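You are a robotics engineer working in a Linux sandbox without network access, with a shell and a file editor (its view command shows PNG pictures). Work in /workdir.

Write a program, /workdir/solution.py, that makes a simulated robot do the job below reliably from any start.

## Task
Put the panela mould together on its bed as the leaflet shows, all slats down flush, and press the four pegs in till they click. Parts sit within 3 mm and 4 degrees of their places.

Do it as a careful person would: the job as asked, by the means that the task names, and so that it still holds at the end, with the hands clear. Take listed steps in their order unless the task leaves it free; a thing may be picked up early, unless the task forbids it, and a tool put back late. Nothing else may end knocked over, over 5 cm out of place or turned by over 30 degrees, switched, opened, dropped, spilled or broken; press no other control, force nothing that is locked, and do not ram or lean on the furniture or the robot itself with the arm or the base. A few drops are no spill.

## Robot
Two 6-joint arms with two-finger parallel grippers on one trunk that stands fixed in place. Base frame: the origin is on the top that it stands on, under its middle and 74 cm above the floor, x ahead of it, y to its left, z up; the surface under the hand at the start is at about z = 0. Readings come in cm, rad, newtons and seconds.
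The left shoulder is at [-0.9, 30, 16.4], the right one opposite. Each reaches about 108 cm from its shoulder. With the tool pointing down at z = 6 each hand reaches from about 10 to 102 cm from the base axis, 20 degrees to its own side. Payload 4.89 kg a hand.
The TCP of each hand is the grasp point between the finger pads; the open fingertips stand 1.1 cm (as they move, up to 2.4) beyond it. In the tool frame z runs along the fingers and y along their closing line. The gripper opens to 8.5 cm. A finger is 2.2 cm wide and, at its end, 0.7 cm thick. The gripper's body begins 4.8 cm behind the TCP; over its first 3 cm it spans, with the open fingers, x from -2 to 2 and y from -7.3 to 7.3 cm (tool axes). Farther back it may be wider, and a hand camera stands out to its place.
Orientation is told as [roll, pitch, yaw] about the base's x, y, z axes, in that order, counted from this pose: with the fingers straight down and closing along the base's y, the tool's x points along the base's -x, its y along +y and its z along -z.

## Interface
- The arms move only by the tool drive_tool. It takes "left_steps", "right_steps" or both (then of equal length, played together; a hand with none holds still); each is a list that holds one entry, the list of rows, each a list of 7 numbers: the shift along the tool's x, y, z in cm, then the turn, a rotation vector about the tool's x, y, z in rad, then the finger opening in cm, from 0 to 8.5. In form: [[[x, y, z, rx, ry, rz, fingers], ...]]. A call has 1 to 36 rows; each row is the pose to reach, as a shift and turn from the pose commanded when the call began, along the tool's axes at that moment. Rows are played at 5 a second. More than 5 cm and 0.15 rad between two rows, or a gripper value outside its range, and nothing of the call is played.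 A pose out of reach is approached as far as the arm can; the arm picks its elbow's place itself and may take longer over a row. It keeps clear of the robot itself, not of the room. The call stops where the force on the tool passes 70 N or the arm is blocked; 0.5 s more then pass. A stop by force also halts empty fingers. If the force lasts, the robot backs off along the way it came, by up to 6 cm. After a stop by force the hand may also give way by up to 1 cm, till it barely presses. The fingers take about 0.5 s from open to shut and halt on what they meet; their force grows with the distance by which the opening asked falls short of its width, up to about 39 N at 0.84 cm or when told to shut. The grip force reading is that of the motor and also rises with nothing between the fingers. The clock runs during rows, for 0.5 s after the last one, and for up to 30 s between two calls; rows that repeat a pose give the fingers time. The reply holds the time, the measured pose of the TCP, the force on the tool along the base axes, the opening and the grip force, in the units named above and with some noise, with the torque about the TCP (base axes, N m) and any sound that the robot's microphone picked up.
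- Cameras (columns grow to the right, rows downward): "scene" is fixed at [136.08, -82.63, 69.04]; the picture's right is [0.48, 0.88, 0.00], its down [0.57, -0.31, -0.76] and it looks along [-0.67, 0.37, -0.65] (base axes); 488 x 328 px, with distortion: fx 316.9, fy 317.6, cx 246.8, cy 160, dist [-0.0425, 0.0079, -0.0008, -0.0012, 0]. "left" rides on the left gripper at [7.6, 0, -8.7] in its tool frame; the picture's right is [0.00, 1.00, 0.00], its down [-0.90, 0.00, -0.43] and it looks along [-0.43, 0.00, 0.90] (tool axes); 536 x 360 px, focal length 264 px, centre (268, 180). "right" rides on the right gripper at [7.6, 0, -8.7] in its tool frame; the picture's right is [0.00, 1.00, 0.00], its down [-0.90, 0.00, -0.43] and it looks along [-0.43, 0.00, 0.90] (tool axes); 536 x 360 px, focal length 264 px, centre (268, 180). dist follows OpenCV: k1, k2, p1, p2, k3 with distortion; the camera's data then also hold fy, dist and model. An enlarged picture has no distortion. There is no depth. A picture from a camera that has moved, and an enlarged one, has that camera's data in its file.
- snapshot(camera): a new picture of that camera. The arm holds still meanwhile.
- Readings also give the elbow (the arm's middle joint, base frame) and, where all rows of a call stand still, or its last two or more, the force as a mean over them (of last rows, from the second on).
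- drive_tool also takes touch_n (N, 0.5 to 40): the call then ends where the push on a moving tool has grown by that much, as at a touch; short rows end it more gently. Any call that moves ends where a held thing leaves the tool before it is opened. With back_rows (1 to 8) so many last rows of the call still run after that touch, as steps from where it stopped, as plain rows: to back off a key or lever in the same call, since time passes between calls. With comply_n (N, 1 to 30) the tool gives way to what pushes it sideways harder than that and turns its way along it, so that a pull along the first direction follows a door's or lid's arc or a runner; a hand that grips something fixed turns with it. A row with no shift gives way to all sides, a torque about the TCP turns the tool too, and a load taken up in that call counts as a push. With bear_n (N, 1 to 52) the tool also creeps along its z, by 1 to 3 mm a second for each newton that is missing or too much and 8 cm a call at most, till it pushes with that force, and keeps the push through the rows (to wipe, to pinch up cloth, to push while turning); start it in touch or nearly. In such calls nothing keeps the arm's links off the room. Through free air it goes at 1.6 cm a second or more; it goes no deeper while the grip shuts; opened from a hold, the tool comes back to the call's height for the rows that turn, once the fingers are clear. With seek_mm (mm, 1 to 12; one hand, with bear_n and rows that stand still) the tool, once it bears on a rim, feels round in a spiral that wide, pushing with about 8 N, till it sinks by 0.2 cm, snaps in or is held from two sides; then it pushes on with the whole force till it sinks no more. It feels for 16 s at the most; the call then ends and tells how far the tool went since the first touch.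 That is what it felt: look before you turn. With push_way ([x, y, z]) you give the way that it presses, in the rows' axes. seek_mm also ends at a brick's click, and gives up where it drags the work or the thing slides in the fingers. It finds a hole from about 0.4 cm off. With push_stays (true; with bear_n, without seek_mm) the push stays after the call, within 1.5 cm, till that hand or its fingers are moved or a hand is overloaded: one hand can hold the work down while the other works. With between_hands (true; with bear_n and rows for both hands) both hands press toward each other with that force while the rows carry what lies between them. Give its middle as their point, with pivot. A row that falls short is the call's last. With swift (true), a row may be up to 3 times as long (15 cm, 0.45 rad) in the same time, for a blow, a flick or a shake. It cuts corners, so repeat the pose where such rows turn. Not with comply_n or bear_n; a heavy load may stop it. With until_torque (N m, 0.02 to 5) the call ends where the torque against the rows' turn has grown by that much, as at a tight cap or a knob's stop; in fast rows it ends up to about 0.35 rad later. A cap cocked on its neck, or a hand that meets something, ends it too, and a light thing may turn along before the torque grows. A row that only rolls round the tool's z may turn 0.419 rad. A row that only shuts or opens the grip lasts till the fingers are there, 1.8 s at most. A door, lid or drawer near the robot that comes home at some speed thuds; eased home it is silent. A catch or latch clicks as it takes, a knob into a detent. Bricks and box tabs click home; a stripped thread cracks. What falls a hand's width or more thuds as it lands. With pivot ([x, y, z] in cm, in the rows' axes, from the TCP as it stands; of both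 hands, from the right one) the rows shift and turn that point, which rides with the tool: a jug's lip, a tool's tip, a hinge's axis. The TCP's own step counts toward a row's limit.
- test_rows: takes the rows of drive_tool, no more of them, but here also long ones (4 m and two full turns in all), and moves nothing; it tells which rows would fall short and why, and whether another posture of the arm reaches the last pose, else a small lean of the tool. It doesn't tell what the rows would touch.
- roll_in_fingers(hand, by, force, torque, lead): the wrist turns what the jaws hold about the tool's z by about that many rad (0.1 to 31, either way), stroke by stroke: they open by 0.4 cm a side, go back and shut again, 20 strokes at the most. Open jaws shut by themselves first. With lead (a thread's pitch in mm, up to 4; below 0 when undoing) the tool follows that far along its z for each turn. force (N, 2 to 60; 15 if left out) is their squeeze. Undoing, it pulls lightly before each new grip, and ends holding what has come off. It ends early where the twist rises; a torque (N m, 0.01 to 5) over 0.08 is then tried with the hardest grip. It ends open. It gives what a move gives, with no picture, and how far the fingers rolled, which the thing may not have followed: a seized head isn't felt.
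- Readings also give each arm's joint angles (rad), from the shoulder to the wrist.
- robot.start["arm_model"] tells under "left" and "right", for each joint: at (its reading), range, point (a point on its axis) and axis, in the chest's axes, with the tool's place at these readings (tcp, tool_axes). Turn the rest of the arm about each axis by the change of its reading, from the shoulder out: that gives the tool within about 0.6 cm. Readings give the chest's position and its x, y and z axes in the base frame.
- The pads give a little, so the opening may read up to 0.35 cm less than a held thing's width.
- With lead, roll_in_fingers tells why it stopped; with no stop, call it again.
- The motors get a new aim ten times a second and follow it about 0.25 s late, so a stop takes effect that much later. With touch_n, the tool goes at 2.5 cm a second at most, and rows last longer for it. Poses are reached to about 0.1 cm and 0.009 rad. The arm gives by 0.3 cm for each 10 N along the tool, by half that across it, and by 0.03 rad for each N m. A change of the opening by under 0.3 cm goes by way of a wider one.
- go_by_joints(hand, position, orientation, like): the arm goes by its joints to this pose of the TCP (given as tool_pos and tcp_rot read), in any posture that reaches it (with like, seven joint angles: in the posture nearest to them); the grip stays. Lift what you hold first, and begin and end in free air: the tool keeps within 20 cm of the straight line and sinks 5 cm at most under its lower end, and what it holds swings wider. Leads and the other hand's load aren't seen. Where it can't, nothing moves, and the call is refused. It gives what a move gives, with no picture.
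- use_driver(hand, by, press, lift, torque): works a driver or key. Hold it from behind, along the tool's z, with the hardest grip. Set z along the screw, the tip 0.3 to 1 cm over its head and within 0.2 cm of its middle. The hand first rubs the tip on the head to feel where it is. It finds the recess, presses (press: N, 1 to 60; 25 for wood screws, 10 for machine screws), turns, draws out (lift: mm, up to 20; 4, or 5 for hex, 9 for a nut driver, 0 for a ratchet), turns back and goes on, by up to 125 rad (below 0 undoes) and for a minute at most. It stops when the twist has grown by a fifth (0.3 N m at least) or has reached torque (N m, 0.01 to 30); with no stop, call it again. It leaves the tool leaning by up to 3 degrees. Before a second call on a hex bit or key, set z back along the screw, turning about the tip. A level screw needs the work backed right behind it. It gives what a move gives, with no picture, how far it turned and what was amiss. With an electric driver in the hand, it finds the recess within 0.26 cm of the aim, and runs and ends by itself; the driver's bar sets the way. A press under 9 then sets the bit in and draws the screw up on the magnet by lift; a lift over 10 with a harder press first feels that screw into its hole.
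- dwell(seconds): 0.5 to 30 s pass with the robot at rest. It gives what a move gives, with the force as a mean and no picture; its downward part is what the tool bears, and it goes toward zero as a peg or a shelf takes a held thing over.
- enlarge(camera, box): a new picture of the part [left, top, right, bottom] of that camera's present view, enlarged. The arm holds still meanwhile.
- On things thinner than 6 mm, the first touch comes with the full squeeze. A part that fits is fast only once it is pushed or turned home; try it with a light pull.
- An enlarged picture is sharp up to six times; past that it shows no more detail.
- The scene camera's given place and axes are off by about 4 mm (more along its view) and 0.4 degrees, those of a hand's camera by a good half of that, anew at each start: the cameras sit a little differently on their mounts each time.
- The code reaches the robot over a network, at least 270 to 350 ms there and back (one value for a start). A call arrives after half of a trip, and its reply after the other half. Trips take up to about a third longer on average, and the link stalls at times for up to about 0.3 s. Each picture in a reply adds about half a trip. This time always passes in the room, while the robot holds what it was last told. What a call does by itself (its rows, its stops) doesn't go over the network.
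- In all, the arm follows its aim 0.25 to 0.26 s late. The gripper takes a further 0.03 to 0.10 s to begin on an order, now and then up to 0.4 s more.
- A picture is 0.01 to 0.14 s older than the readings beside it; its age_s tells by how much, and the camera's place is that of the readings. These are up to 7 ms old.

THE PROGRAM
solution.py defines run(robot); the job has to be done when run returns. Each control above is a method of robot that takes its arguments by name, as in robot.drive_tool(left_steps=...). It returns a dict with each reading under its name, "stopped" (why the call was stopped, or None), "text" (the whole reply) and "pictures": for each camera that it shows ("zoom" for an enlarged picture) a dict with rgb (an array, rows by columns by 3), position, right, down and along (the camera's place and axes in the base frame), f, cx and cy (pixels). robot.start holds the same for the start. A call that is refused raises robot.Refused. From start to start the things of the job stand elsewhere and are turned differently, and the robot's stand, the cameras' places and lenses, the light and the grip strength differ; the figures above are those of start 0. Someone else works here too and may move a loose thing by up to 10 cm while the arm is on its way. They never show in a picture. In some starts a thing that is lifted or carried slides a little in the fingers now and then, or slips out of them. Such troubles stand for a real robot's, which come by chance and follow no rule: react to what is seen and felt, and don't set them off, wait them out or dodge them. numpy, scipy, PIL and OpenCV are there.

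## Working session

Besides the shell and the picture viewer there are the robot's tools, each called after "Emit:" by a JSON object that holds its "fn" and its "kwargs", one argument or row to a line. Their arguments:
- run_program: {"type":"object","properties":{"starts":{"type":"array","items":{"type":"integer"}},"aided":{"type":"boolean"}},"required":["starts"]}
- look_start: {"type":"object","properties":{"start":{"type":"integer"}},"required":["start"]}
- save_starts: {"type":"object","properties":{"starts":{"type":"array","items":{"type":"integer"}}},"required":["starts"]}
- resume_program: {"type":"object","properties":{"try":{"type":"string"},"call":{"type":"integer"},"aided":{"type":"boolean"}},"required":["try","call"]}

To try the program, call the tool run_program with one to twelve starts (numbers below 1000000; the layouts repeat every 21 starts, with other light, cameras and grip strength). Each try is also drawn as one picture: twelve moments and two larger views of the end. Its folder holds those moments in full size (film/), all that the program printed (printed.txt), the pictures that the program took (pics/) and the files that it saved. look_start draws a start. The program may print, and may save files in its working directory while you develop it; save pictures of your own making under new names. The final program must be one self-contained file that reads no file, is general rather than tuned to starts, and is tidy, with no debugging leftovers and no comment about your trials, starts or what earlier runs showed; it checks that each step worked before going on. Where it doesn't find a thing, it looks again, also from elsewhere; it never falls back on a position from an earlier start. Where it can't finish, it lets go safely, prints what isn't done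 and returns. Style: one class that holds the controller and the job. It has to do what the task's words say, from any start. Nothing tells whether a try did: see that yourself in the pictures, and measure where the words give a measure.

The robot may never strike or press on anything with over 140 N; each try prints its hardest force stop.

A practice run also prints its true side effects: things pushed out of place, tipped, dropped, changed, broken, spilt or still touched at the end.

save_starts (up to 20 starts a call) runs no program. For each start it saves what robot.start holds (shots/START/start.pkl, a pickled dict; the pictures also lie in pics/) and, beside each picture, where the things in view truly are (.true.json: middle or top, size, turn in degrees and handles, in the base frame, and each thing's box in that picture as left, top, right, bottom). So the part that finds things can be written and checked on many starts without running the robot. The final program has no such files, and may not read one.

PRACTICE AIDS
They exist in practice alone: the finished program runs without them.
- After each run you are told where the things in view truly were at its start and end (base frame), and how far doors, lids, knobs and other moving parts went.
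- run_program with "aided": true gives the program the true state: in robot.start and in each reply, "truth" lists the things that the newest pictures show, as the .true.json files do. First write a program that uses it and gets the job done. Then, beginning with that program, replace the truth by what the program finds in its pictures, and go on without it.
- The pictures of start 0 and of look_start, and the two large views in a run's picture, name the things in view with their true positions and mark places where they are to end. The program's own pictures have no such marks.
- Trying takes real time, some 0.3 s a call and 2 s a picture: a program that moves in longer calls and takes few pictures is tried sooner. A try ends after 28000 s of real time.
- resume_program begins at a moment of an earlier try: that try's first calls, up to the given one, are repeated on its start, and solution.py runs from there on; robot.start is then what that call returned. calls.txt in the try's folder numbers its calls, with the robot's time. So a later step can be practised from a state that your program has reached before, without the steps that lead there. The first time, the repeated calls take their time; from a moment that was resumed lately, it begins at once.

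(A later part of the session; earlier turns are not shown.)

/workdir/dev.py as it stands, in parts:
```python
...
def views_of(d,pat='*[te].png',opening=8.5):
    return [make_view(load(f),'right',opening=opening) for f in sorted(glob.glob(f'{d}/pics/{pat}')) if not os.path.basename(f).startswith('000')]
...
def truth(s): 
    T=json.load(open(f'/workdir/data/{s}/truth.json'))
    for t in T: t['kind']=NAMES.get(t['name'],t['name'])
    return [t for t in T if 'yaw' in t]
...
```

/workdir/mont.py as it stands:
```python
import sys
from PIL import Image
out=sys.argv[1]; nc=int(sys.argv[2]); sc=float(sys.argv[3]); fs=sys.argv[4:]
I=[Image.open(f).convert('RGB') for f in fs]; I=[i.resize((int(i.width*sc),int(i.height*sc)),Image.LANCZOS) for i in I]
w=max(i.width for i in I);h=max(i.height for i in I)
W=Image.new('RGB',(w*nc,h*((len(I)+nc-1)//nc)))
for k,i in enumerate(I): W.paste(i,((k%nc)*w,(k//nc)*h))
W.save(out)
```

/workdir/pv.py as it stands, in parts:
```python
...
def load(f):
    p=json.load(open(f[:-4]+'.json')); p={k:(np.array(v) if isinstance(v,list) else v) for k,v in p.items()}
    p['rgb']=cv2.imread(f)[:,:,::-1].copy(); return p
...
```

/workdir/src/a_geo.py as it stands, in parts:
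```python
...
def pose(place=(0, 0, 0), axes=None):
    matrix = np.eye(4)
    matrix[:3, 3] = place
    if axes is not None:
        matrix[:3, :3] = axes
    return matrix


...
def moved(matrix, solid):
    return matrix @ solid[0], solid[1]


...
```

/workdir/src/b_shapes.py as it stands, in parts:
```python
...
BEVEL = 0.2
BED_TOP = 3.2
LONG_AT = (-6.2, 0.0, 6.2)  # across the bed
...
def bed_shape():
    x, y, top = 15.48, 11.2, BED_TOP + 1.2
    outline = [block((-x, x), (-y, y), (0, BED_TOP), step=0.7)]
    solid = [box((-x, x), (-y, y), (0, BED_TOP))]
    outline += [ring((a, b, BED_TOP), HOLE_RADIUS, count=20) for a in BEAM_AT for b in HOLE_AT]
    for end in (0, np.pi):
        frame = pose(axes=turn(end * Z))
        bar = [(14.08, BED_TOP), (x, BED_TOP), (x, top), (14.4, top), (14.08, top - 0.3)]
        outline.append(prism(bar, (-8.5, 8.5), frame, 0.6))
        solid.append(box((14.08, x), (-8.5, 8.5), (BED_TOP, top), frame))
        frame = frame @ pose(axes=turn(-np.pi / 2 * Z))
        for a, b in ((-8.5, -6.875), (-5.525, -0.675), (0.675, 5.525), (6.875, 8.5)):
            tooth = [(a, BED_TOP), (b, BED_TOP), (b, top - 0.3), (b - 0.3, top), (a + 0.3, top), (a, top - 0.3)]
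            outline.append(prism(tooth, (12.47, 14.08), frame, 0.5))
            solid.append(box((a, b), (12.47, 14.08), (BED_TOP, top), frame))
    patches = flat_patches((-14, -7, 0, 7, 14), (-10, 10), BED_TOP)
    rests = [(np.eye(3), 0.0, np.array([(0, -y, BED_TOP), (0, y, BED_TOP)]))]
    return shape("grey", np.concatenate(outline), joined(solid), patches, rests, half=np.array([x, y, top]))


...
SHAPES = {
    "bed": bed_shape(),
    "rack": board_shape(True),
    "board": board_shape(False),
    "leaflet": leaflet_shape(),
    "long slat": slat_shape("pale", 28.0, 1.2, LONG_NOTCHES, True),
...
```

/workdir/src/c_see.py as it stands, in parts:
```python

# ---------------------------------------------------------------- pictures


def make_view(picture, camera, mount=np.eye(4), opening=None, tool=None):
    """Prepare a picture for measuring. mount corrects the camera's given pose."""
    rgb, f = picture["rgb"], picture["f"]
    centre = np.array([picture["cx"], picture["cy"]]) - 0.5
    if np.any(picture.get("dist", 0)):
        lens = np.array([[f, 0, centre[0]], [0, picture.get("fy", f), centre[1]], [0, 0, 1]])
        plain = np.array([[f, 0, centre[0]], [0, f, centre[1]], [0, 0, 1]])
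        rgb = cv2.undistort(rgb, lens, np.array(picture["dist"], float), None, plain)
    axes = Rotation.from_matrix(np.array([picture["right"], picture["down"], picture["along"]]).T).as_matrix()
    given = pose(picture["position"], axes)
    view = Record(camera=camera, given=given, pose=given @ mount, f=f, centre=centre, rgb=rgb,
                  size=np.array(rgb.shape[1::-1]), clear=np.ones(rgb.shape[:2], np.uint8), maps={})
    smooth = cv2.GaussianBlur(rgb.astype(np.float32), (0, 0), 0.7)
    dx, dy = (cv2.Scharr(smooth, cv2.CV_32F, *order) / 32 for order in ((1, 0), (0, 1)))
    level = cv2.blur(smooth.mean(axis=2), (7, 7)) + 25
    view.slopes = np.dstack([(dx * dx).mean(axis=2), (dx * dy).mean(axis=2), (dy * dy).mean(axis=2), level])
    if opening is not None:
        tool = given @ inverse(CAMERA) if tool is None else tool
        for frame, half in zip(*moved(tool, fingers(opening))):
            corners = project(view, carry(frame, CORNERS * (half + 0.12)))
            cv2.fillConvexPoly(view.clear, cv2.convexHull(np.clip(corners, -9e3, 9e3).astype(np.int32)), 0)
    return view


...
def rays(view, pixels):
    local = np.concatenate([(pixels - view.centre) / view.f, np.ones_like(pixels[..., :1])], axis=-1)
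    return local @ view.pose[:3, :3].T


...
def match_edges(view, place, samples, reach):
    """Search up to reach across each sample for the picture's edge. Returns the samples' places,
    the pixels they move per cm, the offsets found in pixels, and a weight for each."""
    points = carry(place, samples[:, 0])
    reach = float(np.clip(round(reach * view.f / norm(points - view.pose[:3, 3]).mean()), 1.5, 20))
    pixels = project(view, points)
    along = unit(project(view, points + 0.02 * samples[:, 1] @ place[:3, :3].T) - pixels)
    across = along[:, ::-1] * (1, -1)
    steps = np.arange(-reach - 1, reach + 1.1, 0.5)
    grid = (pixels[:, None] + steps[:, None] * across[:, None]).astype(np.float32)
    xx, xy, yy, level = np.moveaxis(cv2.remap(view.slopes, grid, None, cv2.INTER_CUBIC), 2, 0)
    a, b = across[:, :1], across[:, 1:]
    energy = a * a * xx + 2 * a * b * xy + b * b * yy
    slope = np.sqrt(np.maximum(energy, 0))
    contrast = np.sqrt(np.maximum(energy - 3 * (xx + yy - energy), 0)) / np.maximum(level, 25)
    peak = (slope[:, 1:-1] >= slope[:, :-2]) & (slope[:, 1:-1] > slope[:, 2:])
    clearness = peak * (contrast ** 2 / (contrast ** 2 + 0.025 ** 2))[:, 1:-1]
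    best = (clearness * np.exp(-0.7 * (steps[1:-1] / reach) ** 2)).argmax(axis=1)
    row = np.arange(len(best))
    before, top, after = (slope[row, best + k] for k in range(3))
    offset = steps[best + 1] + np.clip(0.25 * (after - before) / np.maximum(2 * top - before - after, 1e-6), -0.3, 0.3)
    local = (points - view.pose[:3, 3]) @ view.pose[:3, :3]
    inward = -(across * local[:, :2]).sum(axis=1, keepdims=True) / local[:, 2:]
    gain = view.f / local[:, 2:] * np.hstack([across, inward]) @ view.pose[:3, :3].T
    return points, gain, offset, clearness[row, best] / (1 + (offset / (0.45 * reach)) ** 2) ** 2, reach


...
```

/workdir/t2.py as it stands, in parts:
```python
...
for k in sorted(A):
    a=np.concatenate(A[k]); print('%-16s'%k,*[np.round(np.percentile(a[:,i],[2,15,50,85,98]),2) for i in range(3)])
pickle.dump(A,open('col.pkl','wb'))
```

```bash
cd /workdir && grep -v -E '^(left|right|chest|time_s|hardest|stops)' runs/010_start14/printed.txt | cut -c1-200 | head -100; ls runs/010_start14/pics | head -50
```

```text
long slat at t 14.7 pos [ 88.95 -62.6    4.12] ('err', [0.05, -0.1, -0.08], [-0.09, -0.24, 0.0]) F [-0.5, -0.1, 0.8] w 2.78 0.2 []
 grip t 16.3 pos [ 88.95 -62.6    4.14] ('err', [0.05, -0.1, -0.06], [-0.09, -0.24, 0.0]) F [-0.3, 0.4, -0.3] w 1.2 31.7 []
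 lifted t 18.6 pos [ 88.91 -62.54  14.31]  F [-0.5, 0.9, -0.5] w 1.2 31.4 []
 above t 22.5 pos [ 70.98 -37.96  10.88] ('err', [0.1, 0.06, -0.02], [0.2, -0.04, -0.09]) F [0.7, 0.5, -0.3] w 1.2 32.5 []
 above t 24.5 pos [ 70.87 -38.08  10.86] ('err', [-0.01, -0.06, -0.04], [0.2, -0.04, -0.09]) F [-0.5, 1.1, -0.3] w 1.2 31.5 []
   STOP stopped in row 6 (right hand): the force on the tool changed by as much as was asked; the commanded pose now lies on the row's line, as far along as the tool got
 down t 27.6 pos [ 70.8  -38.04   6.68] ('err', [-0.08, -0.02, 0.28], [-0.0, -0.16, -0.03]) F [0.0, 0.9, 0.0] w 1.2 31.8 []
 open t 29.1 pos [ 70.81 -38.04   6.67] ('err', [-0.07, -0.02, 0.27], [-0.04, -0.2, -0.03]) F [0.3, 0.5, 0.1] w 2.45 0.0 []
long slat at t 40.5 pos [ 92.55 -66.91   4.3 ] ('err', [0.3, 0.02, -0.1], [0.05, 0.19, -0.24]) F [0.4, 0.2, 0.0] w 2.84 0.1 []
 grip t 42.1 pos [ 92.55 -66.92   4.31] ('err', [0.3, 0.01, -0.09], [0.05, 0.19, -0.24]) F [-1.1, -1.1, -0.3] w 1.2 31.9 []
   STOP stopped in row 7 (right hand): the held thing left the tool; the commanded pose is now the measured one
 lifted t 44.4 pos [ 92.21 -66.85  13.6 ]  F [0.5, -0.8, 0.3] w 0.02 23.9 []
 above t 49.0 pos [ 66.06 -42.04  11.06] ('err', [-0.0, -0.08, -0.04], [-0.17, -0.01, 0.11]) F [0.5, 0.3, 1.1] w 0.02 23.7 []
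 above t 50.9 pos [ 66.06 -41.96  11.11] ('err', [-0.0, 0.0, 0.01], [-0.13, 0.03, 0.16]) F [0.3, 0.2, -0.5] w 0.02 24.0 []
 down t 54.0 pos [ 65.99 -41.88   6.33] ('err', [-0.07, 0.08, -0.27], [0.23, 0.08, -0.18]) F [1.0, -0.3, -0.8] w 0.02 24.0 []
 open t 55.5 pos [ 65.99 -41.89   6.33] ('err', [-0.07, 0.07, -0.27], [0.23, 0.08, -0.18]) F [0.5, 0.0, -0.6] w 2.41 0.1 []
   STOP stopped in row 2 (right hand): the arm was blocked (forearm on something outside); the commanded pose is now the measured one
long slat at t 65.3 pos [ 93.43 -78.43  16.11] ('err', [0.31, -0.11, 11.84], [-1.77, -1.63, 0.2]) F [-0.1, -1.2, 0.6] w 2.78 0.0 []
 grip t 66.8 pos [ 93.43 -78.43  16.09] ('err', [0.31, -0.11, 11.82], [-1.82, -1.69, 0.18]) F [-0.5, -0.3, 0.6] w 0.0 25.9 []
 lifted t 68.3 pos [ 93.21 -78.27  15.1 ]  F [0.1, -0.5, -0.5] w 0.0 25.8 []
 above t 74.0 pos [ 61.02 -45.62  11.02] ('err', [0.1, -0.04, 0.05], [0.74, 0.51, -0.16]) F [0.0, -0.4, 0.0] w 0.0 26.1 []
 above t 75.9 pos [ 60.91 -45.6   10.87] ('err', [-0.01, -0.02, -0.1], [0.24, 0.12, -0.13]) F [0.6, -0.3, -0.2] w 0.0 25.5 []
 down t 78.8 pos [ 60.77 -45.41   6.05] ('err', [-0.15, 0.17, -0.42], [-0.32, 0.19, -0.17]) F [-0.1, 0.1, 0.0] w 0.0 25.3 []
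 open t 80.4 pos [ 60.77 -45.41   6.05] ('err', [-0.15, 0.17, -0.42], [-0.41, -0.29, -0.17]) F [0.5, -0.3, 0.3] w 2.41 0.0 []
cross slat at t 92.5 pos [ 48.21 -26.76   5.04] ('err', [-0.03, 0.03, -0.06], [0.02, 0.16, -0.01]) F [0.9, -0.4, -1.2] w 2.8 0.0 []
 grip t 94.0 pos [ 48.21 -26.76   5.06] ('err', [-0.03, 0.03, -0.04], [0.02, 0.16, -0.01]) F [-0.2, 0.8, 0.4] w 1.2 31.8 []
 lifted t 96.3 pos [ 48.39 -26.71  15.23]  F [0.3, -0.6, -0.5] w 1.2 32.2 []
 above t 99.4 pos [ 71.17 -42.79  11.79] ('err', [0.0, -0.11, -0.01], [-0.2, 0.2, -0.19]) F [-0.3, -0.1, -0.1] w 1.2 32.0 []
 above t 101.3 pos [ 71.15 -42.7   11.81] ('err', [-0.02, -0.02, 0.01], [-0.28, -0.28, 0.32]) F [0.2, -0.7, -0.2] w 1.2 31.4 []
 down t 104.5 pos [ 71.18 -42.53   7.15] ('err', [0.01, 0.15, -0.15], [-0.08, -0.08, -0.08]) F [-2.4, -2.7, 4.2] w 1.2 31.8 []
 open t 106.5 pos [ 71.18 -42.53   7.15] ('err', [0.01, 0.15, -0.15], [-0.08, -0.08, -0.02]) F [-0.1, -0.4, 0.4] w 2.41 0.0 []
cross slat at t 118.3 pos [40.08 -0.53  5.19] ('err', [0.12, 0.09, -0.16], [0.06, 0.1, -0.02]) F [0.5, -0.5, -0.1] w 2.81 0.1 []
 grip t 119.8 pos [40.07 -0.53  5.21] ('err', [0.11, 0.09, -0.14], [0.06, 0.1, -0.02]) F [0.0, -0.3, 1.1] w 1.18 31.2 []
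   STOP stopped in row 7 (right hand): the held thing left the tool; the commanded pose is now the measured one
 lifted t 122.1 pos [39.78 -0.56 14.9 ]  F [-0.2, -0.5, 0.5] w 0.0 25.6 []
 above t 126.4 pos [ 66.25 -37.83  11.78] ('err', [0.03, -0.1, -0.02], [0.2, 0.2, -0.19]) F [0.0, -0.3, 0.2] w 0.0 25.6 []
 above t 128.3 pos [ 66.28 -37.67  11.77] ('err', [0.06, 0.06, -0.03], [0.08, -0.4, 0.32]) F [-0.9, -0.4, 0.7] w 0.0 25.9 []
 down t 131.3 pos [ 66.13 -37.8    7.08] ('err', [-0.09, -0.07, -0.22], [-0.08, 0.24, -0.08]) F [-0.3, -0.5, 0.0] w 0.0 25.9 []
 open t 132.8 pos [ 66.12 -37.8    7.08] ('err', [-0.1, -0.07, -0.22], [-0.08, 0.24, -0.08]) F [0.0, -0.1, 0.0] w 2.42 0.1 []
end beam at t 143.2 pos [ 47.25 -15.49   4.98] ('err', [0.01, 0.08, -0.1], [-0.01, -0.16, 0.02]) F [0.3, 0.5, -0.4] w 3.79 0.1 []
 grip t 144.6 pos [ 47.25 -15.48   5.01] ('err', [0.01, 0.09, -0.07], [0.06, -0.25, 0.02]) F [-0.4, -0.7, 1.9] w 2.22 31.9 []
 lifted t 146.9 pos [ 47.2  -15.64  15.32]  F [0.5, -0.5, -1.1] w 2.22 31.9 []
 above t 151.1 pos [ 76.31 -48.04  11.57] ('err', [-0.16, -0.05, -0.21], [0.08, -0.08, 0.09]) F [-0.4, -0.7, -1.2] w 2.22 32.0 []
 above t 152.9 pos [ 76.45 -48.07  11.77] ('err', [-0.02, -0.08, -0.01], [0.16, 0.0, 0.09]) F [-0.5, -0.1, -0.7] w 2.22 32.1 []
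 down t 155.9 pos [ 76.65 -47.89   7.2 ] ('err', [0.18, 0.1, -0.08], [-0.32, 0.0, -0.31]) F [0.5, -0.7, -1.3] w 2.22 31.9 []
 open t 157.4 pos [ 76.65 -47.89   7.2 ] ('err', [0.18, 0.1, -0.08], [-0.32, 0.0, -0.31]) F [-0.7, 0.0, 0.2] w 3.41 0.1 []
end beam at t 169.7 pos [29.57 -6.44  4.8 ] ('err', [-0.08, 0.02, -0.03], [0.03, 0.08, -0.14]) F [0.1, 0.6, -0.4] w 3.87 0.1 []
 grip t 171.2 pos [29.56 -6.44  4.82] ('err', [-0.09, 0.02, -0.01], [0.03, 0.08, -0.14]) F [-0.7, 0.2, 0.5] w 2.2 31.8 []
 lifted t 173.5 pos [29.7  -6.35 14.84]  F [-0.1, -0.8, -0.1] w 2.2 32.1 []
 above t 177.5 pos [ 60.91 -32.56  11.81] ('err', [-0.0, -0.13, 0.03], [-0.36, -0.04, 0.09]) F [0.5, 0.1, -1.2] w 2.2 30.9 []
 above t 179.5 pos [ 61.01 -32.35  11.78] ('err', [0.1, 0.08, 0.0], [0.2, -0.2, 0.09]) F [-0.4, 0.4, -1.1] w 2.2 31.6 []
   STOP stopped in row 5 (right hand): the force on the tool changed by as much as was asked; the commanded pose now lies on the row's line, as far along as the tool got
 down t 182.1 pos [ 60.94 -32.42   8.88] ('err', [0.03, 0.01, 1.6], [0.2, -0.2, 0.09]) F [0.4, -0.9, -0.2] w 2.2 32.0 []
 open t 183.6 pos [ 60.94 -32.42   8.87] ('err', [0.03, 0.01, 1.59], [0.28, 0.28, 0.09]) F [-0.2, 0.0, -0.3] w 3.4 0.0 []
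peg at t 194.4 pos [ 71.33 -71.54   7.19] ('err', [-0.07, -0.04, 0.0], [-0.36, -0.37, 0.18]) F [0.5, 0.6, 0.5] w 4.0 0.1 []
 grip t 195.9 pos [ 71.33 -71.52   7.23] ('err', [-0.07, -0.02, 0.04], [-0.28, -0.28, 0.18]) F [0.2, -0.1, 0.7] w 1.94 32.1 []
 above t 202.7 pos [ 80.8  -43.75  15.03] ('err', [0.09, -0.01, 0.04], [-0.36, 0.04, 0.18]) F [0.3, -0.5, -0.3] w 1.94 31.8 []
   STOP stopped in row 6 (right hand): the force on the tool changed by as much as was asked; the commanded pose now lies on the row's line, as far along as the tool got
 down t 206.2 pos [ 80.71 -43.81  11.05] ('err', [-0.0, -0.07, 2.06], [0.12, -0.04, 0.18]) F [0.1, -0.3, -2.4] w 1.94 32.0 []
   STOP stopped in row 6 (right hand): the force on the tool changed by as much as was asked; the commanded pose now lies on the row's line, as far along as the tool got
 touch t 214.1 pos [ 80.75 -43.73  13.21] ('err', [0.04, 0.01, 2.04], [-0.04, 0.2, 0.01]) F [0.3, 0.0, -0.1] w 0.0 24.0 []
 bear 8 t 216.2 pos [ 80.73 -43.7   13.19] ('err', [0.02, 0.04, 2.02], [-0.2, 0.04, 0.01]) F [0.2, 0.3, 6.8] w 0.0 21.5 []
 bear 15 t 218.1 pos [ 80.71 -43.69  12.39] ('err', [-0.0, 0.05, 1.22], [-0.16, -0.0, 0.01]) F [-1.4, 0.3, 7.1] w 0.0 21.9 []
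 bear 25 t 220.0 pos [ 80.77 -43.73  11.09] ('err', [0.06, 0.01, -0.08], [-0.2, 0.04, 0.01]) F [-6.3, 1.1, 22.0] w 0.0 21.9 ['heard: snap']
 bear 35 t 221.9 pos [ 80.76 -43.72  11.08] ('err', [0.05, 0.02, -0.09], [-0.28, -0.12, 0.01]) F [-6.9, 1.3, 34.1] w 0.0 21.9 []
peg at t 229.5 pos [ 82.94 -33.72   7.11] ('err', [0.04, -0.02, -0.08], [0.08, -0.24, 0.02]) F [0.7, 0.1, -0.1] w 3.97 0.1 []
 grip t 231.4 pos [ 82.94 -33.71   7.12] ('err', [0.04, -0.01, -0.07], [0.08, -0.24, 0.02]) F [0.6, 0.4, 1.0] w 1.96 31.8 []
 above t 238.2 pos [ 67.84 -56.56  14.99] ('err', [-0.0, 0.05, 0.0], [0.12, 0.04, 0.02]) F [0.4, 0.0, 0.3] w 1.96 31.8 []
   STOP stopped in row 6 (right hand): the force on the tool changed by as much as was asked; the commanded pose now lies on the row's line, as far along as the tool got
 down t 241.7 pos [ 67.77 -56.57  10.93] ('err', [-0.07, 0.04, 1.94], [0.12, 0.04, 0.02]) F [0.3, -0.5, -2.0] w 1.96 31.7 []
   STOP stopped in row 6 (right hand): the force on the tool changed by as much as was asked; the commanded pose now lies on the row's line, as far along as the tool got
 touch t 249.9 pos [ 67.8  -56.68  13.19] ('err', [-0.04, -0.07, 2.02], [0.08, -0.08, 0.02]) F [0.0, 0.2, 0.1] w 0.02 25.2 []
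 bear 8 t 251.9 pos [ 67.89 -56.64  13.14] ('err', [0.05, -0.03, 1.97], [0.0, -0.24, 0.02]) F [0.1, -1.0, 8.0] w 0.02 21.8 []
 bear 15 t 253.8 pos [ 67.86 -56.69  12.39] ('err', [0.02, -0.08, 1.22], [0.0, -0.24, 0.02]) F [-0.3, 0.2, 8.0] w 0.02 21.9 []
 bear 25 t 255.7 pos [ 67.89 -56.68  11.07] ('err', [0.05, -0.07, -0.1], [-0.08, -0.32, 0.02]) F [-2.5, 1.8, 20.9] w 0.02 22.6 ['heard: snap']
 bear 35 t 257.6 pos [ 67.89 -56.69  11.06] ('err', [0.05, -0.08, -0.11], [-0.2, -0.36, 0.02]) F [-6.4, 1.0, 34.2] w 0.02 22.2 []
peg at t 264.2 pos [ 87.37 -42.74   7.32] ('err', [0.07, 0.06, 0.13], [0.08, -0.08, -0.03]) F [-0.5, -0.1, -0.1] w 3.99 0.1 []
 grip t 265.8 pos [ 87.37 -42.74   7.35] ('err', [0.07, 0.06, 0.16], [0.08, -0.08, -0.03]) F [-0.4, -0.6, -0.1] w 1.95 31.6 []
 above t 272.4 pos [ 65.14 -28.28  14.99] ('err', [-0.02, -0.09, 0.0], [0.12, 0.12, 0.02]) F [-0.6, -1.2, -0.4] w 1.95 32.3 []
   STOP stopped in row 6 (right hand): the force on the tool changed by as much as was asked; the commanded pose now lies on the row's line, as far along as the tool got
 down t 275.9 pos [ 65.13 -28.22  11.21] ('err', [-0.03, -0.03, 2.22], [-0.36, -0.2, 0.02]) F [0.7, 1.1, -1.2] w 1.95 31.6 []
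   STOP stopped in row 5 (right hand): the force on the tool changed by as much as was asked; the commanded pose now lies on the row's line, as far along as the tool got
 touch t 283.8 pos [ 65.19 -28.26  13.22] ('err', [0.03, -0.07, 2.05], [0.16, 0.0, 0.02]) F [1.0, 0.0, 1.3] w 0.0 23.9 []
 bear 8 t 285.7 pos [ 65.21 -28.27  13.2 ] ('err', [0.05, -0.08, 2.03], [0.12, -0.12, -0.09]) F [0.1, 0.2, 6.1] w 0.0 22.1 []
 bear 15 t 287.6 pos [ 65.24 -28.23  12.46] ('err', [0.08, -0.04, 1.29], [0.16, -0.16, 0.02]) F [-1.5, -0.6, 7.9] w 0.0 22.1 []
 bear 25 t 289.5 pos [ 65.26 -28.27  11.09] ('err', [0.1, -0.08, -0.08], [0.16, -0.16, 0.02]) F [-2.9, -0.9, 19.5] w 0.0 21.6 ['heard: snap']
 bear 35 t 291.4 pos [ 65.27 -28.28  11.08] ('err', [0.11, -0.09, -0.09], [0.16, -0.16, 0.02]) F [-8.0, -1.1, 33.0] w 0.0 21.6 []
peg at t 299.0 pos [ 66.63 -62.8    7.24] ('err', [0.13, 0.1, 0.05], [-0.04, -0.2, 0.01]) F [-0.8, 0.1, 0.6] w 3.99 0.0 []
 grip t 300.6 pos [ 66.63 -62.81   7.26] ('err', [0.13, 0.09, 0.07], [-0.04, -0.2, 0.01]) F [-0.4, 0.4, 0.2] w 1.97 31.4 []
 above t 307.2 pos [ 52.25 -41.09  15.02] ('err', [-0.04, -0.03, 0.03], [-0.16, 0.16, 0.01]) F [-0.3, -0.3, 0.1] w 1.97 31.6 []
 down t 311.0 pos [ 52.23 -41.05  10.  ] ('err', [-0.06, 0.01, 1.01], [0.0, -0.41, 0.01]) F [2.2, 2.3, 0.8] w 1.97 31.6 []
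   STOP stopped in row 7 (right hand): the force on the tool changed by as much as was asked; the commanded pose now lies on the row's line, as far along as the tool got
 touch t 319.9 pos [ 52.42 -41.14  12.08] ('err', [0.13, -0.08, 0.91], [0.08, 0.08, 0.01]) F [-0.3, 0.4, -0.3] w 0.03 23.3 []
 bear 8 t 321.7 pos [ 52.43 -41.2   11.99] ('err', [0.14, -0.14, 0.82], [0.08, -0.24, 0.01]) F [0.5, 0.4, 7.4] w 0.03 21.8 []
 bear 15 t 323.7 pos [ 52.43 -41.16  11.31] ('err', [0.14, -0.1, 0.14], [0.08, -0.24, 0.01]) F [0.3, 0.2, 7.9] w 0.03 22.8 []
 bear 25 t 325.6 pos [ 52.49 -41.18  11.08] ('err', [0.2, -0.12, -0.09], [0.0, -0.16, 0.01]) F [-5.8, 2.0, 26.4] w 0.03 21.8 ['heard: snap']
 bear 35 t 327.6 pos [ 52.51 -41.18  11.08] ('err', [0.22, -0.12, -0.09], [-0.0, -0.16, -0.1]) F [-6.9, 2.4, 33.7] w 0.03 22.1 []
000_left.json
000_left.png
000_right.json
000_right.png
000_scene.json
000_scene.png
011_right.json
011_right.png
025_right.json
025_right.png
039_right.json
039_right.png
053_right.json
053_right.png
067_right.json
067_right.png
080_right.json
080_right.png
092_right.json
092_right.png
098_right.json
098_right.png
105_right.json
105_right.png
110_right.json
110_right.png
125_right.json
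125_right.png
130_right.json
130_right.png
145_right.json
145_right.png
149_right.json
149_right.png
164_right.json
164_right.png
168_right.json
168_right.png
178_right.json
178_right.png
```

View /workdir/runs/010_start14/film.png

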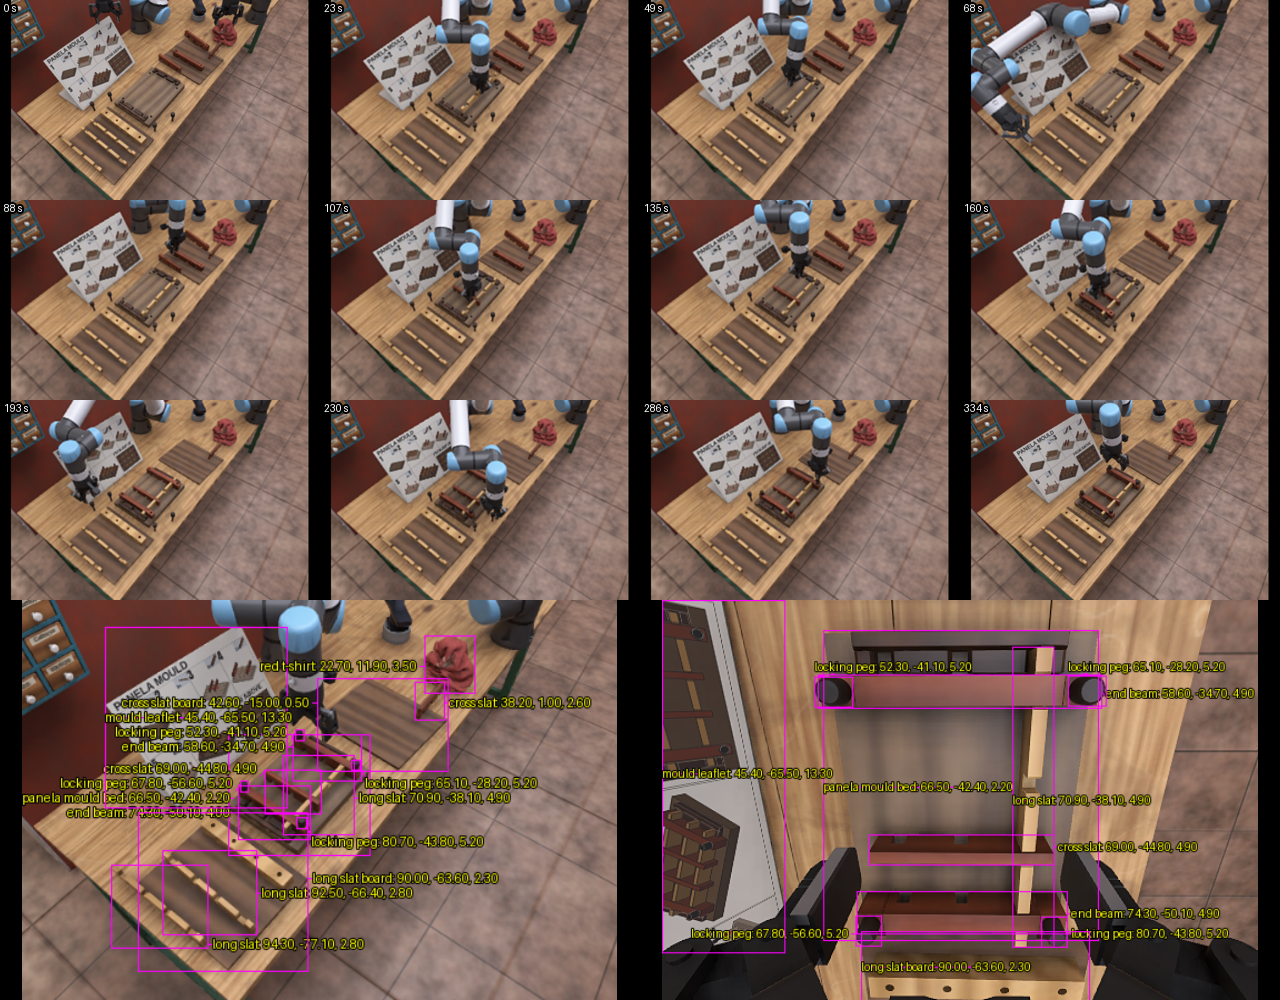

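```bash
cd /workdir && P=runs/010_start14/pics; python mont.py v/m.png 3 1 $P/011_right.png $P/053_right.png $P/080_right.png $P/098_right.png $P/105_right.png $P/110_right.png; grep -n -i -E "left the tool|heard" runs/010_start14/calls.txt | head; sed -n 18,26p runs/010_start14/calls.txt | cut -c1-250
```

```text
18 49.4 s snapshot
19 50.9 s drive_tool
20 54.0 s drive_tool
21 55.5 s drive_tool
22 57.8 s drive_tool
23 62.5 s drive_tool
24 65.3 s drive_tool
25 66.8 s drive_tool
26 68.3 s drive_tool
```

View /workdir/v/m.png

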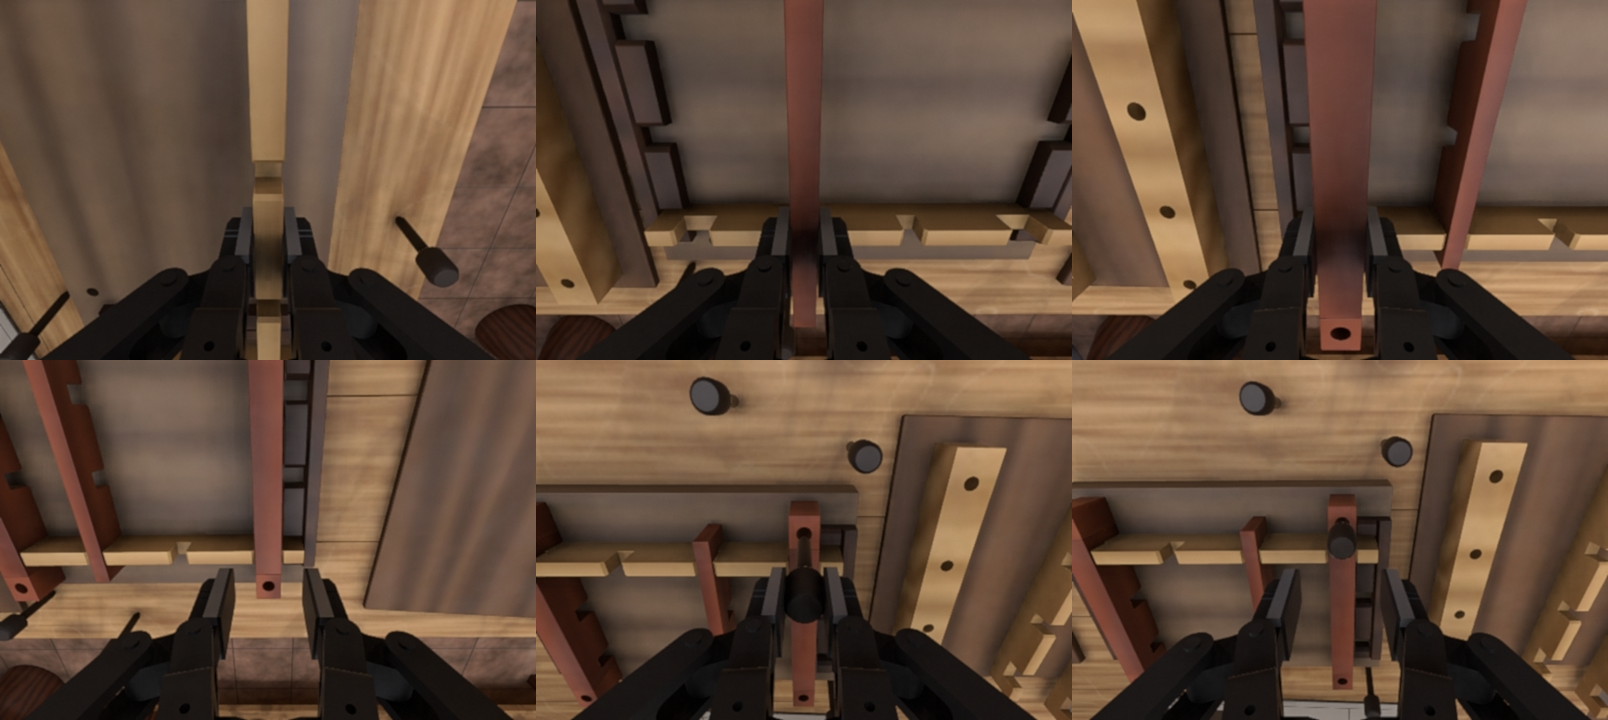

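```bash
cd /workdir && python - <<'EOF'
s=open('src/b_shapes.py').read()
s=s.replace('BED_TOP = 3.2','BED_TOP = 3.1').replace('x, y, top = 15.48, 11.2, BED_TOP + 1.2','x, y, top = 15.48, 11.2, 4.35')
open('src/b_shapes.py','w').write(s)
s=open('src/c_see.py').read()
s=s.replace('''    smooth = cv2.GaussianBlur(rgb.astype(np.float32), (0, 0), 0.7)
    dx, dy = (cv2.Scharr(smooth, cv2.CV_32F, *order) / 32 for order in ((1, 0), (0, 1)))
    level = cv2.blur(smooth.mean(axis=2), (7, 7)) + 25
''','''    light = cv2.GaussianBlur((rgb.astype(np.float32) / 128) ** GAMMA * 128, (0, 0), 0.7)
    dx, dy = (cv2.Scharr(light, cv2.CV_32F, *order) / 32 for order in ((1, 0), (0, 1)))
    level = GAMMA * (cv2.blur(light.mean(axis=2), (7, 7)) + 3.5)
''').replace('np.maximum(level, 25)','np.maximum(level, 7)').replace('''# ---------------------------------------------------------------- pictures

''','''# ---------------------------------------------------------------- pictures

GAMMA = 2.2

''')
open('src/c_see.py','w').write(s)
EOF
cat dims.py; python gt.py 2>&1 | cut -c1-170 | head -24
```

```text
from dev import *
def offsets(items,reach=0.22,fold=(1,1,0)):
    G={}
    for t,V,others in items:
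      for v in V:
        s=seen_edges(v,t.kind,t.pose,others)
        if len(s)<4: continue
        pts,gain,off,w,span=match_edges(v,t.pose,s,reach)
        g=gain@t.pose[:3,:3]
        for (p,d),gi,o,wi in zip(s,g,off,w):
            ax=np.abs(d).argmax()
            if abs(d[ax])<.999: continue
            sg=np.where(np.array(fold)*(p<0),-1,1); q=p*sg; q[ax]=np.nan
            G.setdefault((ax,tuple(np.round(np.nan_to_num(q),2))),[]).append([*(gi*sg),o,wi])
    for k in sorted(G):
        A=np.array(G[k]);w=A[:,4]
        if w.sum()<6: continue
        N=A[:,:3].T@(A[:,:3]*w[:,None])+np.eye(3)*20; x=np.linalg.solve(N,A[:,:3].T@(A[:,3]*w)); sd=np.sqrt(np.diag(np.linalg.inv(N)))
        print('xyz'[k[0]],' '.join('   -   ' if i==k[0] else '%.2f%+.2f(%.0f)'%(k[1][i],x[i],sd[i]*100) for i in range(3)),'n%d'%w.sum())
if __name__=='__main__':
    it=[]
    for d,c,y in(('runs/005_start4',(60.7,-39.5,0),136),('runs/005_start11',(62.3,-39.7,0),-42)):
        V=views_of(d,'*zoom.png')[:9]
        bed=Record(kind='bed',pose=pose(c,turn(y*DEG*Z)))
        m=calibrate([bed],V+views_of(d,'*right.png')[:7],np.eye(4)); print(m[:3,3],turn_of(m)/DEG,bed.pose[:3,3],heading(bed.pose[:,0])/DEG)
        it.append((bed,V,joined([])))
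    offsets(it)
0 [-0.239 -0.017 -0.108] [ 0.087 -0.118  0.162] bed [0.069 0.035] parts [-0.002  0.047 -0.011] [0.033 0.1   0.101]
1 [ 0.198  0.171 -0.227] [ 0.135  0.03  -0.141] bed [0.    0.015] parts [ 0.037  0.067 -0.014] [0.095 0.108 0.075]
2 [-0.157  0.19   0.021] [ 0.171 -0.023  0.137] bed [-0.067  0.067] parts [-0.124  0.032  0.009] [0.204 0.093 0.134]
3 [0.048 0.151 0.528] [ 0.201 -0.141 -0.051] bed [-0.013 -0.   ] parts [-0.02   0.015  0.036] [0.12  0.063 0.146]
4 [-0.25  -0.106  0.12 ] [0.039 0.008 0.188] bed [-0.039  0.024] parts [-0.024  0.021  0.009] [0.047 0.06  0.058]
5 [ 0.019  0.221 -0.294] [ 0.05   0.214 -0.03 ] bed [0.012 0.103] parts [0.016 0.048 0.008] [0.084 0.142 0.1  ]
6 [ 0.026 -0.268  0.127] [-0.053  0.224  0.089] bed [ 0.08  -0.012] parts [-0.001  0.004  0.007] [0.093 0.075 0.157]
7 [ 0.012 -0.043  0.128] [ 0.08   0.144 -0.234] bed [-0.033 -0.051] parts [-0.008  0.027  0.035] [0.046 0.076 0.128]
8 [ 0.131  0.087 -0.275] [ 0.146 -0.05  -0.148] bed [-0.015  0.031] parts [-0.023  0.005 -0.001] [0.064 0.053 0.063]
9 [-0.051  0.151 -0.502] [0.058 0.047 0.121] bed [0.035 0.119] parts [0.022 0.111 0.013] [0.052 0.126 0.114]
10 [-0.043  0.086 -0.09 ] [-0.066  0.145 -0.066] bed [-0.097  0.034] parts [-0.084  0.041  0.024] [0.119 0.078 0.045]
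11 [-0.104 -0.106 -0.125] [-0.19   0.204 -0.108] bed [-0.016  0.112] parts [-0.043  0.081  0.013] [0.14  0.137 0.142]
12 [-0.156  0.151 -0.069] [-0.116 -0.011 -0.214] bed [-0.017  0.018] parts [-0.076 -0.012 -0.007] [0.109 0.058 0.083]
13 [-0.289 -0.045  0.147] [0.116 0.191 0.227] bed [0.018 0.041] parts [-0.044  0.035 -0.036] [0.094 0.076 0.069]
14 [-0.002 -0.08  -0.279] [ 0.077 -0.252  0.046] bed [-0.013 -0.032] parts [-0.031 -0.033  0.01 ] [0.065 0.068 0.068]
15 [0.04  0.163 0.033] [ 0.087  0.019 -0.208] bed [ 0.031 -0.099] parts [ 0.015 -0.061 -0.008] [0.108 0.096 0.08 ]
16 [0.197 0.066 0.487] [ 0.076  0.082 -0.162] bed [0.088 0.013] parts [ 0.043 -0.015  0.002] [0.072 0.076 0.129]
17 [-0.06   0.165 -0.166] [-0.148  0.19   0.228] bed [-0.065 -0.01 ] parts [-0.051  0.015  0.02 ] [0.089 0.029 0.185]
18 [-0.143 -0.001 -0.453] [0.08  0.07  0.213] bed [-0.019  0.064] parts [-0.083  0.021  0.017] [0.135 0.099 0.089]
19 [ 0.092 -0.033  0.298] [-0.129  0.086  0.031] bed [0.009 0.071] parts [ 0.045  0.062 -0.005] [0.069 0.087 0.107]
20 [ 0.07   0.046 -0.225] [ 0.046 -0.015  0.011] bed [-0.067  0.054] parts [-0.062  0.04  -0.029] [0.093 0.088 0.086]
x    -    -13.00+0.05(6) 1.00-0.09(9) n263
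x    -    6.85+0.05(1) 4.60+0.07(2) n1010
x    -    8.05+0.03(2) 4.60+0.02(5) n91
```

```bash
cd /workdir && python dims.py | cut -c1-100 | awk '{n=$NF; sub("n","",n); if (n+0>25 || NR<3) print}' | head -50; sed -i "s/ref=np.median(np.concatenate(C\['table'\]),0); print.*/ref=np.median(np.concatenate(C['table']),0)/; s/    a=np.concatenate(A\[k\]); print/    a=np.concatenate(A[k])\n    if len(a): print/" t2.py; python t2.py
```

```text
[-0.183 -0.107  0.126] [ 0.03  -0.045  0.181] [ 60.657 -39.437  -0.   ] 136.2751845454019
[-0.086 -0.135 -0.146] [-0.226  0.151 -0.105] [ 62.325 -39.611  -0.   ] -41.963796121055026
x    -    5.22-0.02(1) 4.35+0.07(3) n27
x    -    5.23-0.01(1) 4.35+0.05(2) n29
x    -    7.18+0.01(1) 4.35+0.04(2) n28
x    -    8.20-0.03(1) 4.35+0.05(2) n45
x    -    8.50+0.00(1) 4.05-0.05(2) n54
x    -    8.50+0.00(1) 4.35+0.02(2) n35
x    -    11.20+0.00(0) 3.10-0.02(1) n250
y 12.47-0.02(2)    -    3.10-0.01(2) n122
y 12.47-0.01(0)    -    4.35-0.01(0) n223
y 14.08+0.01(1)    -    3.10+0.02(2) n34
y 14.08-0.02(0)    -    4.05+0.01(1) n108
y 14.08-0.01(0)    -    4.35-0.00(0) n203
y 14.40+0.00(0)    -    4.35+0.02(0) n285
y 15.48-0.20(3)    -    0.00-0.31(4) n49
y 15.48+0.01(0)    -    3.10+0.01(0) n219
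y 15.48-0.04(0)    -    4.35+0.00(0) n197

bed top          [-0.35 -0.22 -0.12 -0.02  0.05] [-0.12 -0.1  -0.08 -0.06 -0.05] [-0.24 -0.21 -0.17 -0.14 -0.12]
board top        [-0.95 -0.62 -0.39 -0.27 -0.17] [-0.04 -0.02 -0.    0.02  0.08] [-0.23 -0.19 -0.16 -0.12 -0.1 ]
cross slat side  [-1.75 -1.51 -1.35 -1.17 -0.85] [0.3  0.4  0.46 0.5  0.55] [-0.02  0.05  0.1   0.15  0.21]
cross slat top   [-0.6  -0.42 -0.28 -0.17 -0.07] [0.11 0.14 0.19 0.25 0.35] [-0.28 -0.25 -0.21 -0.14 -0.01]
end beam side    [-1.82 -1.52 -1.28 -1.1  -0.91] [0.3  0.38 0.44 0.48 0.53] [-0.05  0.02  0.08  0.14  0.19]
end beam top     [-0.5  -0.37 -0.25 -0.15 -0.08] [0.11 0.14 0.19 0.25 0.29] [-0.26 -0.24 -0.2  -0.15 -0.11]
leaflet side     [-0.25 -0.01  0.1   0.2   0.29] [-0.22 -0.21 -0.2  -0.19 -0.18] [-0.32 -0.3  -0.29 -0.28 -0.28]
long slat side   [-1.19 -0.96 -0.72 -0.51 -0.34] [0.04 0.05 0.09 0.13 0.16] [0.08 0.12 0.16 0.22 0.28]
long slat top    [-0.05  0.06  0.16  0.26  0.33] [-0.06 -0.05 -0.03 -0.01  0.02] [-0.06 -0.03  0.01  0.04  0.11]
peg head         [-1.44 -1.17 -0.78 -0.49 -0.31] [-0.22 -0.19 -0.15 -0.06  0.01] [-0.36 -0.34 -0.31 -0.23 -0.13]
peg shaft        [-1.87 -1.55 -1.25 -0.85 -0.6 ] [-0.19 -0.15  0.03  0.12  0.18] [-0.34 -0.3  -0.08  0.13  0.33]
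rack top         [-0.1   0.01  0.16  0.27  0.33] [-0.06 -0.05 -0.03  0.    0.01] [-0.07 -0.05 -0.01  0.05  0.09]
table            [-0.24 -0.11  0.    0.1   0.21] [-0.03 -0.02  0.    0.02  0.05] [-0.06 -0.04  0.    0.03  0.05]
```

```bash
cd /workdir && cat > t3.py <<'EOF'
from dev import *
import pickle
from scipy.cluster.vq import kmeans2
G=pickle.load(open('gt.pkl','rb'))
def labels(v,th):
    u,w=np.meshgrid(np.arange(0,536,2.),np.arange(0,360,2.)); D=rays(v,np.stack([u,w],-1)).reshape(-1,3); e=v.pose[:3,3]
    t=-e[2]/np.minimum(D[:,2],-1e-3); P=e+t[:,None]*D; a,b=(P[:,0]-P[:,1])/2**.5,(P[:,0]+P[:,1])/2**.5
    lab=np.where((a>18)&(a<124)&(b<38)&(b>-15),1,0)
    for x in th:
        for n,(f,h) in enumerate(zip(*moved(x.pose,SHAPES[x.kind].solid))):
            s=(e-f[:3,3])@f[:3,:3]; d=D@f[:3,:3]+1e-9; A,B=(-h-s)/d,(h-s)/d; en,le=np.minimum(A,B).max(1),np.maximum(A,B).min(1)
            m=(en<le)&(en>0)&(en<t); t[m]=en[m]; lab[m]=K.index(x.kind)+2 if not(x.kind=='rack' and n==0) else K.index('board')+2
            if x.kind=='bed' and n>0: lab[m]=10
    lab=lab.reshape(u.shape).astype(np.uint8); k=np.ones((3,3),np.uint8)
    lab[(cv2.erode(lab,k)!=cv2.dilate(lab,k))|(v.clear[::2,::2]==0)]=0
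    return lab
K=list(SHAPES);A={};S_=np.array([.3,.05,.06])
for s in range(21):
    S=views_of(f'data/{s}','*right.png'); th=[Record(kind=k,pose=p) for k,p,t in G[s][1]]
    Fs=[];Ls=[];al=[]
    for v in S:
        v.pose=v.given@G[s][0]; L=np.log(cv2.GaussianBlur(v.rgb.astype(np.float32),(0,0),.8)+4)
        F=np.dstack([L.mean(2),L[...,0]-L[...,1],L[...,1]-L[...,2]])[::2,::2]; Fs.append(F.reshape(-1,3)); Ls.append(labels(v,th).ravel())
    F=np.concatenate(Fs);L=np.concatenate(Ls); ref=np.median(F[L==1],0)
    y=F@(1,0,3); est=np.median(F[y>np.percentile(y,75)],0)
    print(s,est-ref,end='\n' if s%3==2 else ' ')
    for i,k in enumerate(['table']+K+['comb']): A.setdefault(k,[]).append(F[L==i+1][::1 if k=='peg' else 7]-est)
for k in A:
    a=np.concatenate(A[k]); c,l=kmeans2(a/S_,4,minit='++',seed=0); o=np.argsort(-c[:,0])
    print('%-11s'%k,*['%2d%% %s'%(100*np.mean(l==i),np.round(c[i]*S_,2)) for i in o])
pickle.dump(A,open('col.pkl','wb'))
EOF
python t3.py
```

```text
0 [ 0.024 -0.002  0.007] 1 [ 0.016 -0.002  0.008] 2 [ 0.02  -0.002  0.005]
3 [ 0.023 -0.002  0.008] 4 [ 0.01  -0.     0.008] 5 [ 0.017 -0.002  0.008]
6 [ 0.036 -0.003  0.009] 7 [ 0.018 -0.002  0.008] 8 [ 0.028 -0.001  0.009]
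9 [ 0.027 -0.002  0.005] 10 [ 0.013 -0.002  0.01 ] 11 [ 0.031 -0.002  0.006]
12 [ 0.02  -0.002  0.007] 13 [ 0.036 -0.003  0.005] 14 [ 0.017 -0.002  0.007]
15 [ 0.027 -0.003  0.008] 16 [ 0.034 -0.003  0.005] 17 [ 0.029 -0.002  0.006]
18 [ 0.017 -0.001  0.009] 19 [ 0.018 -0.001  0.007] 20 [ 0.024 -0.003  0.005]
table       30% [ 0.08 -0.02 -0.04] 41% [-0.02  0.    0.  ] 22% [-0.18  0.04  0.02]  5% [-0.32  0.01 -0.11]
bed         44% [-0.09 -0.09 -0.21] 31% [-0.14 -0.06 -0.15] 21% [-0.27 -0.06 -0.19]  2% [-1.09  0.06 -0.  ]
rack        45% [ 0.21 -0.04 -0.04] 34% [ 0.06 -0.01  0.02] 13% [-0.45  0.05  0.1 ]  6% [-0.87  0.11  0.22]
board       31% [-0.37 -0.01 -0.17] 24% [-0.4   0.02 -0.12] 20% [-0.6  -0.03 -0.21] 23% [-0.69  0.01 -0.15]
leaflet     63% [ 0.16 -0.2  -0.3 ] 14% [-0.61 -0.09 -0.24] 16% [-0.71 -0.   -0.12]  5% [-0.87  0.21 -0.18]
long slat   38% [ 0.08 -0.02 -0.  ] 20% [-0.39  0.05  0.1 ] 26% [-0.64  0.09  0.16] 14% [-0.9   0.14  0.23]
cross slat  35% [-0.24  0.15 -0.23] 24% [-0.42  0.23 -0.17] 15% [-0.9   0.34 -0.04] 24% [-1.35  0.47  0.1 ]
end beam    56% [-0.24  0.17 -0.21] 25% [-0.48  0.27 -0.13] 16% [-1.29  0.44  0.07]  1% [-2.02  0.74  0.11]
peg         35% [-0.7  -0.16 -0.31] 28% [-1.11 -0.07 -0.24] 23% [-1.36  0.02 -0.11] 12% [-1.41  0.09  0.08]
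comb        39% [-0.44 -0.08 -0.29] 38% [-0.57 -0.02 -0.24] 15% [-0.99  0.04 -0.19]  6% [-1.44  0.16 -0.05]
```

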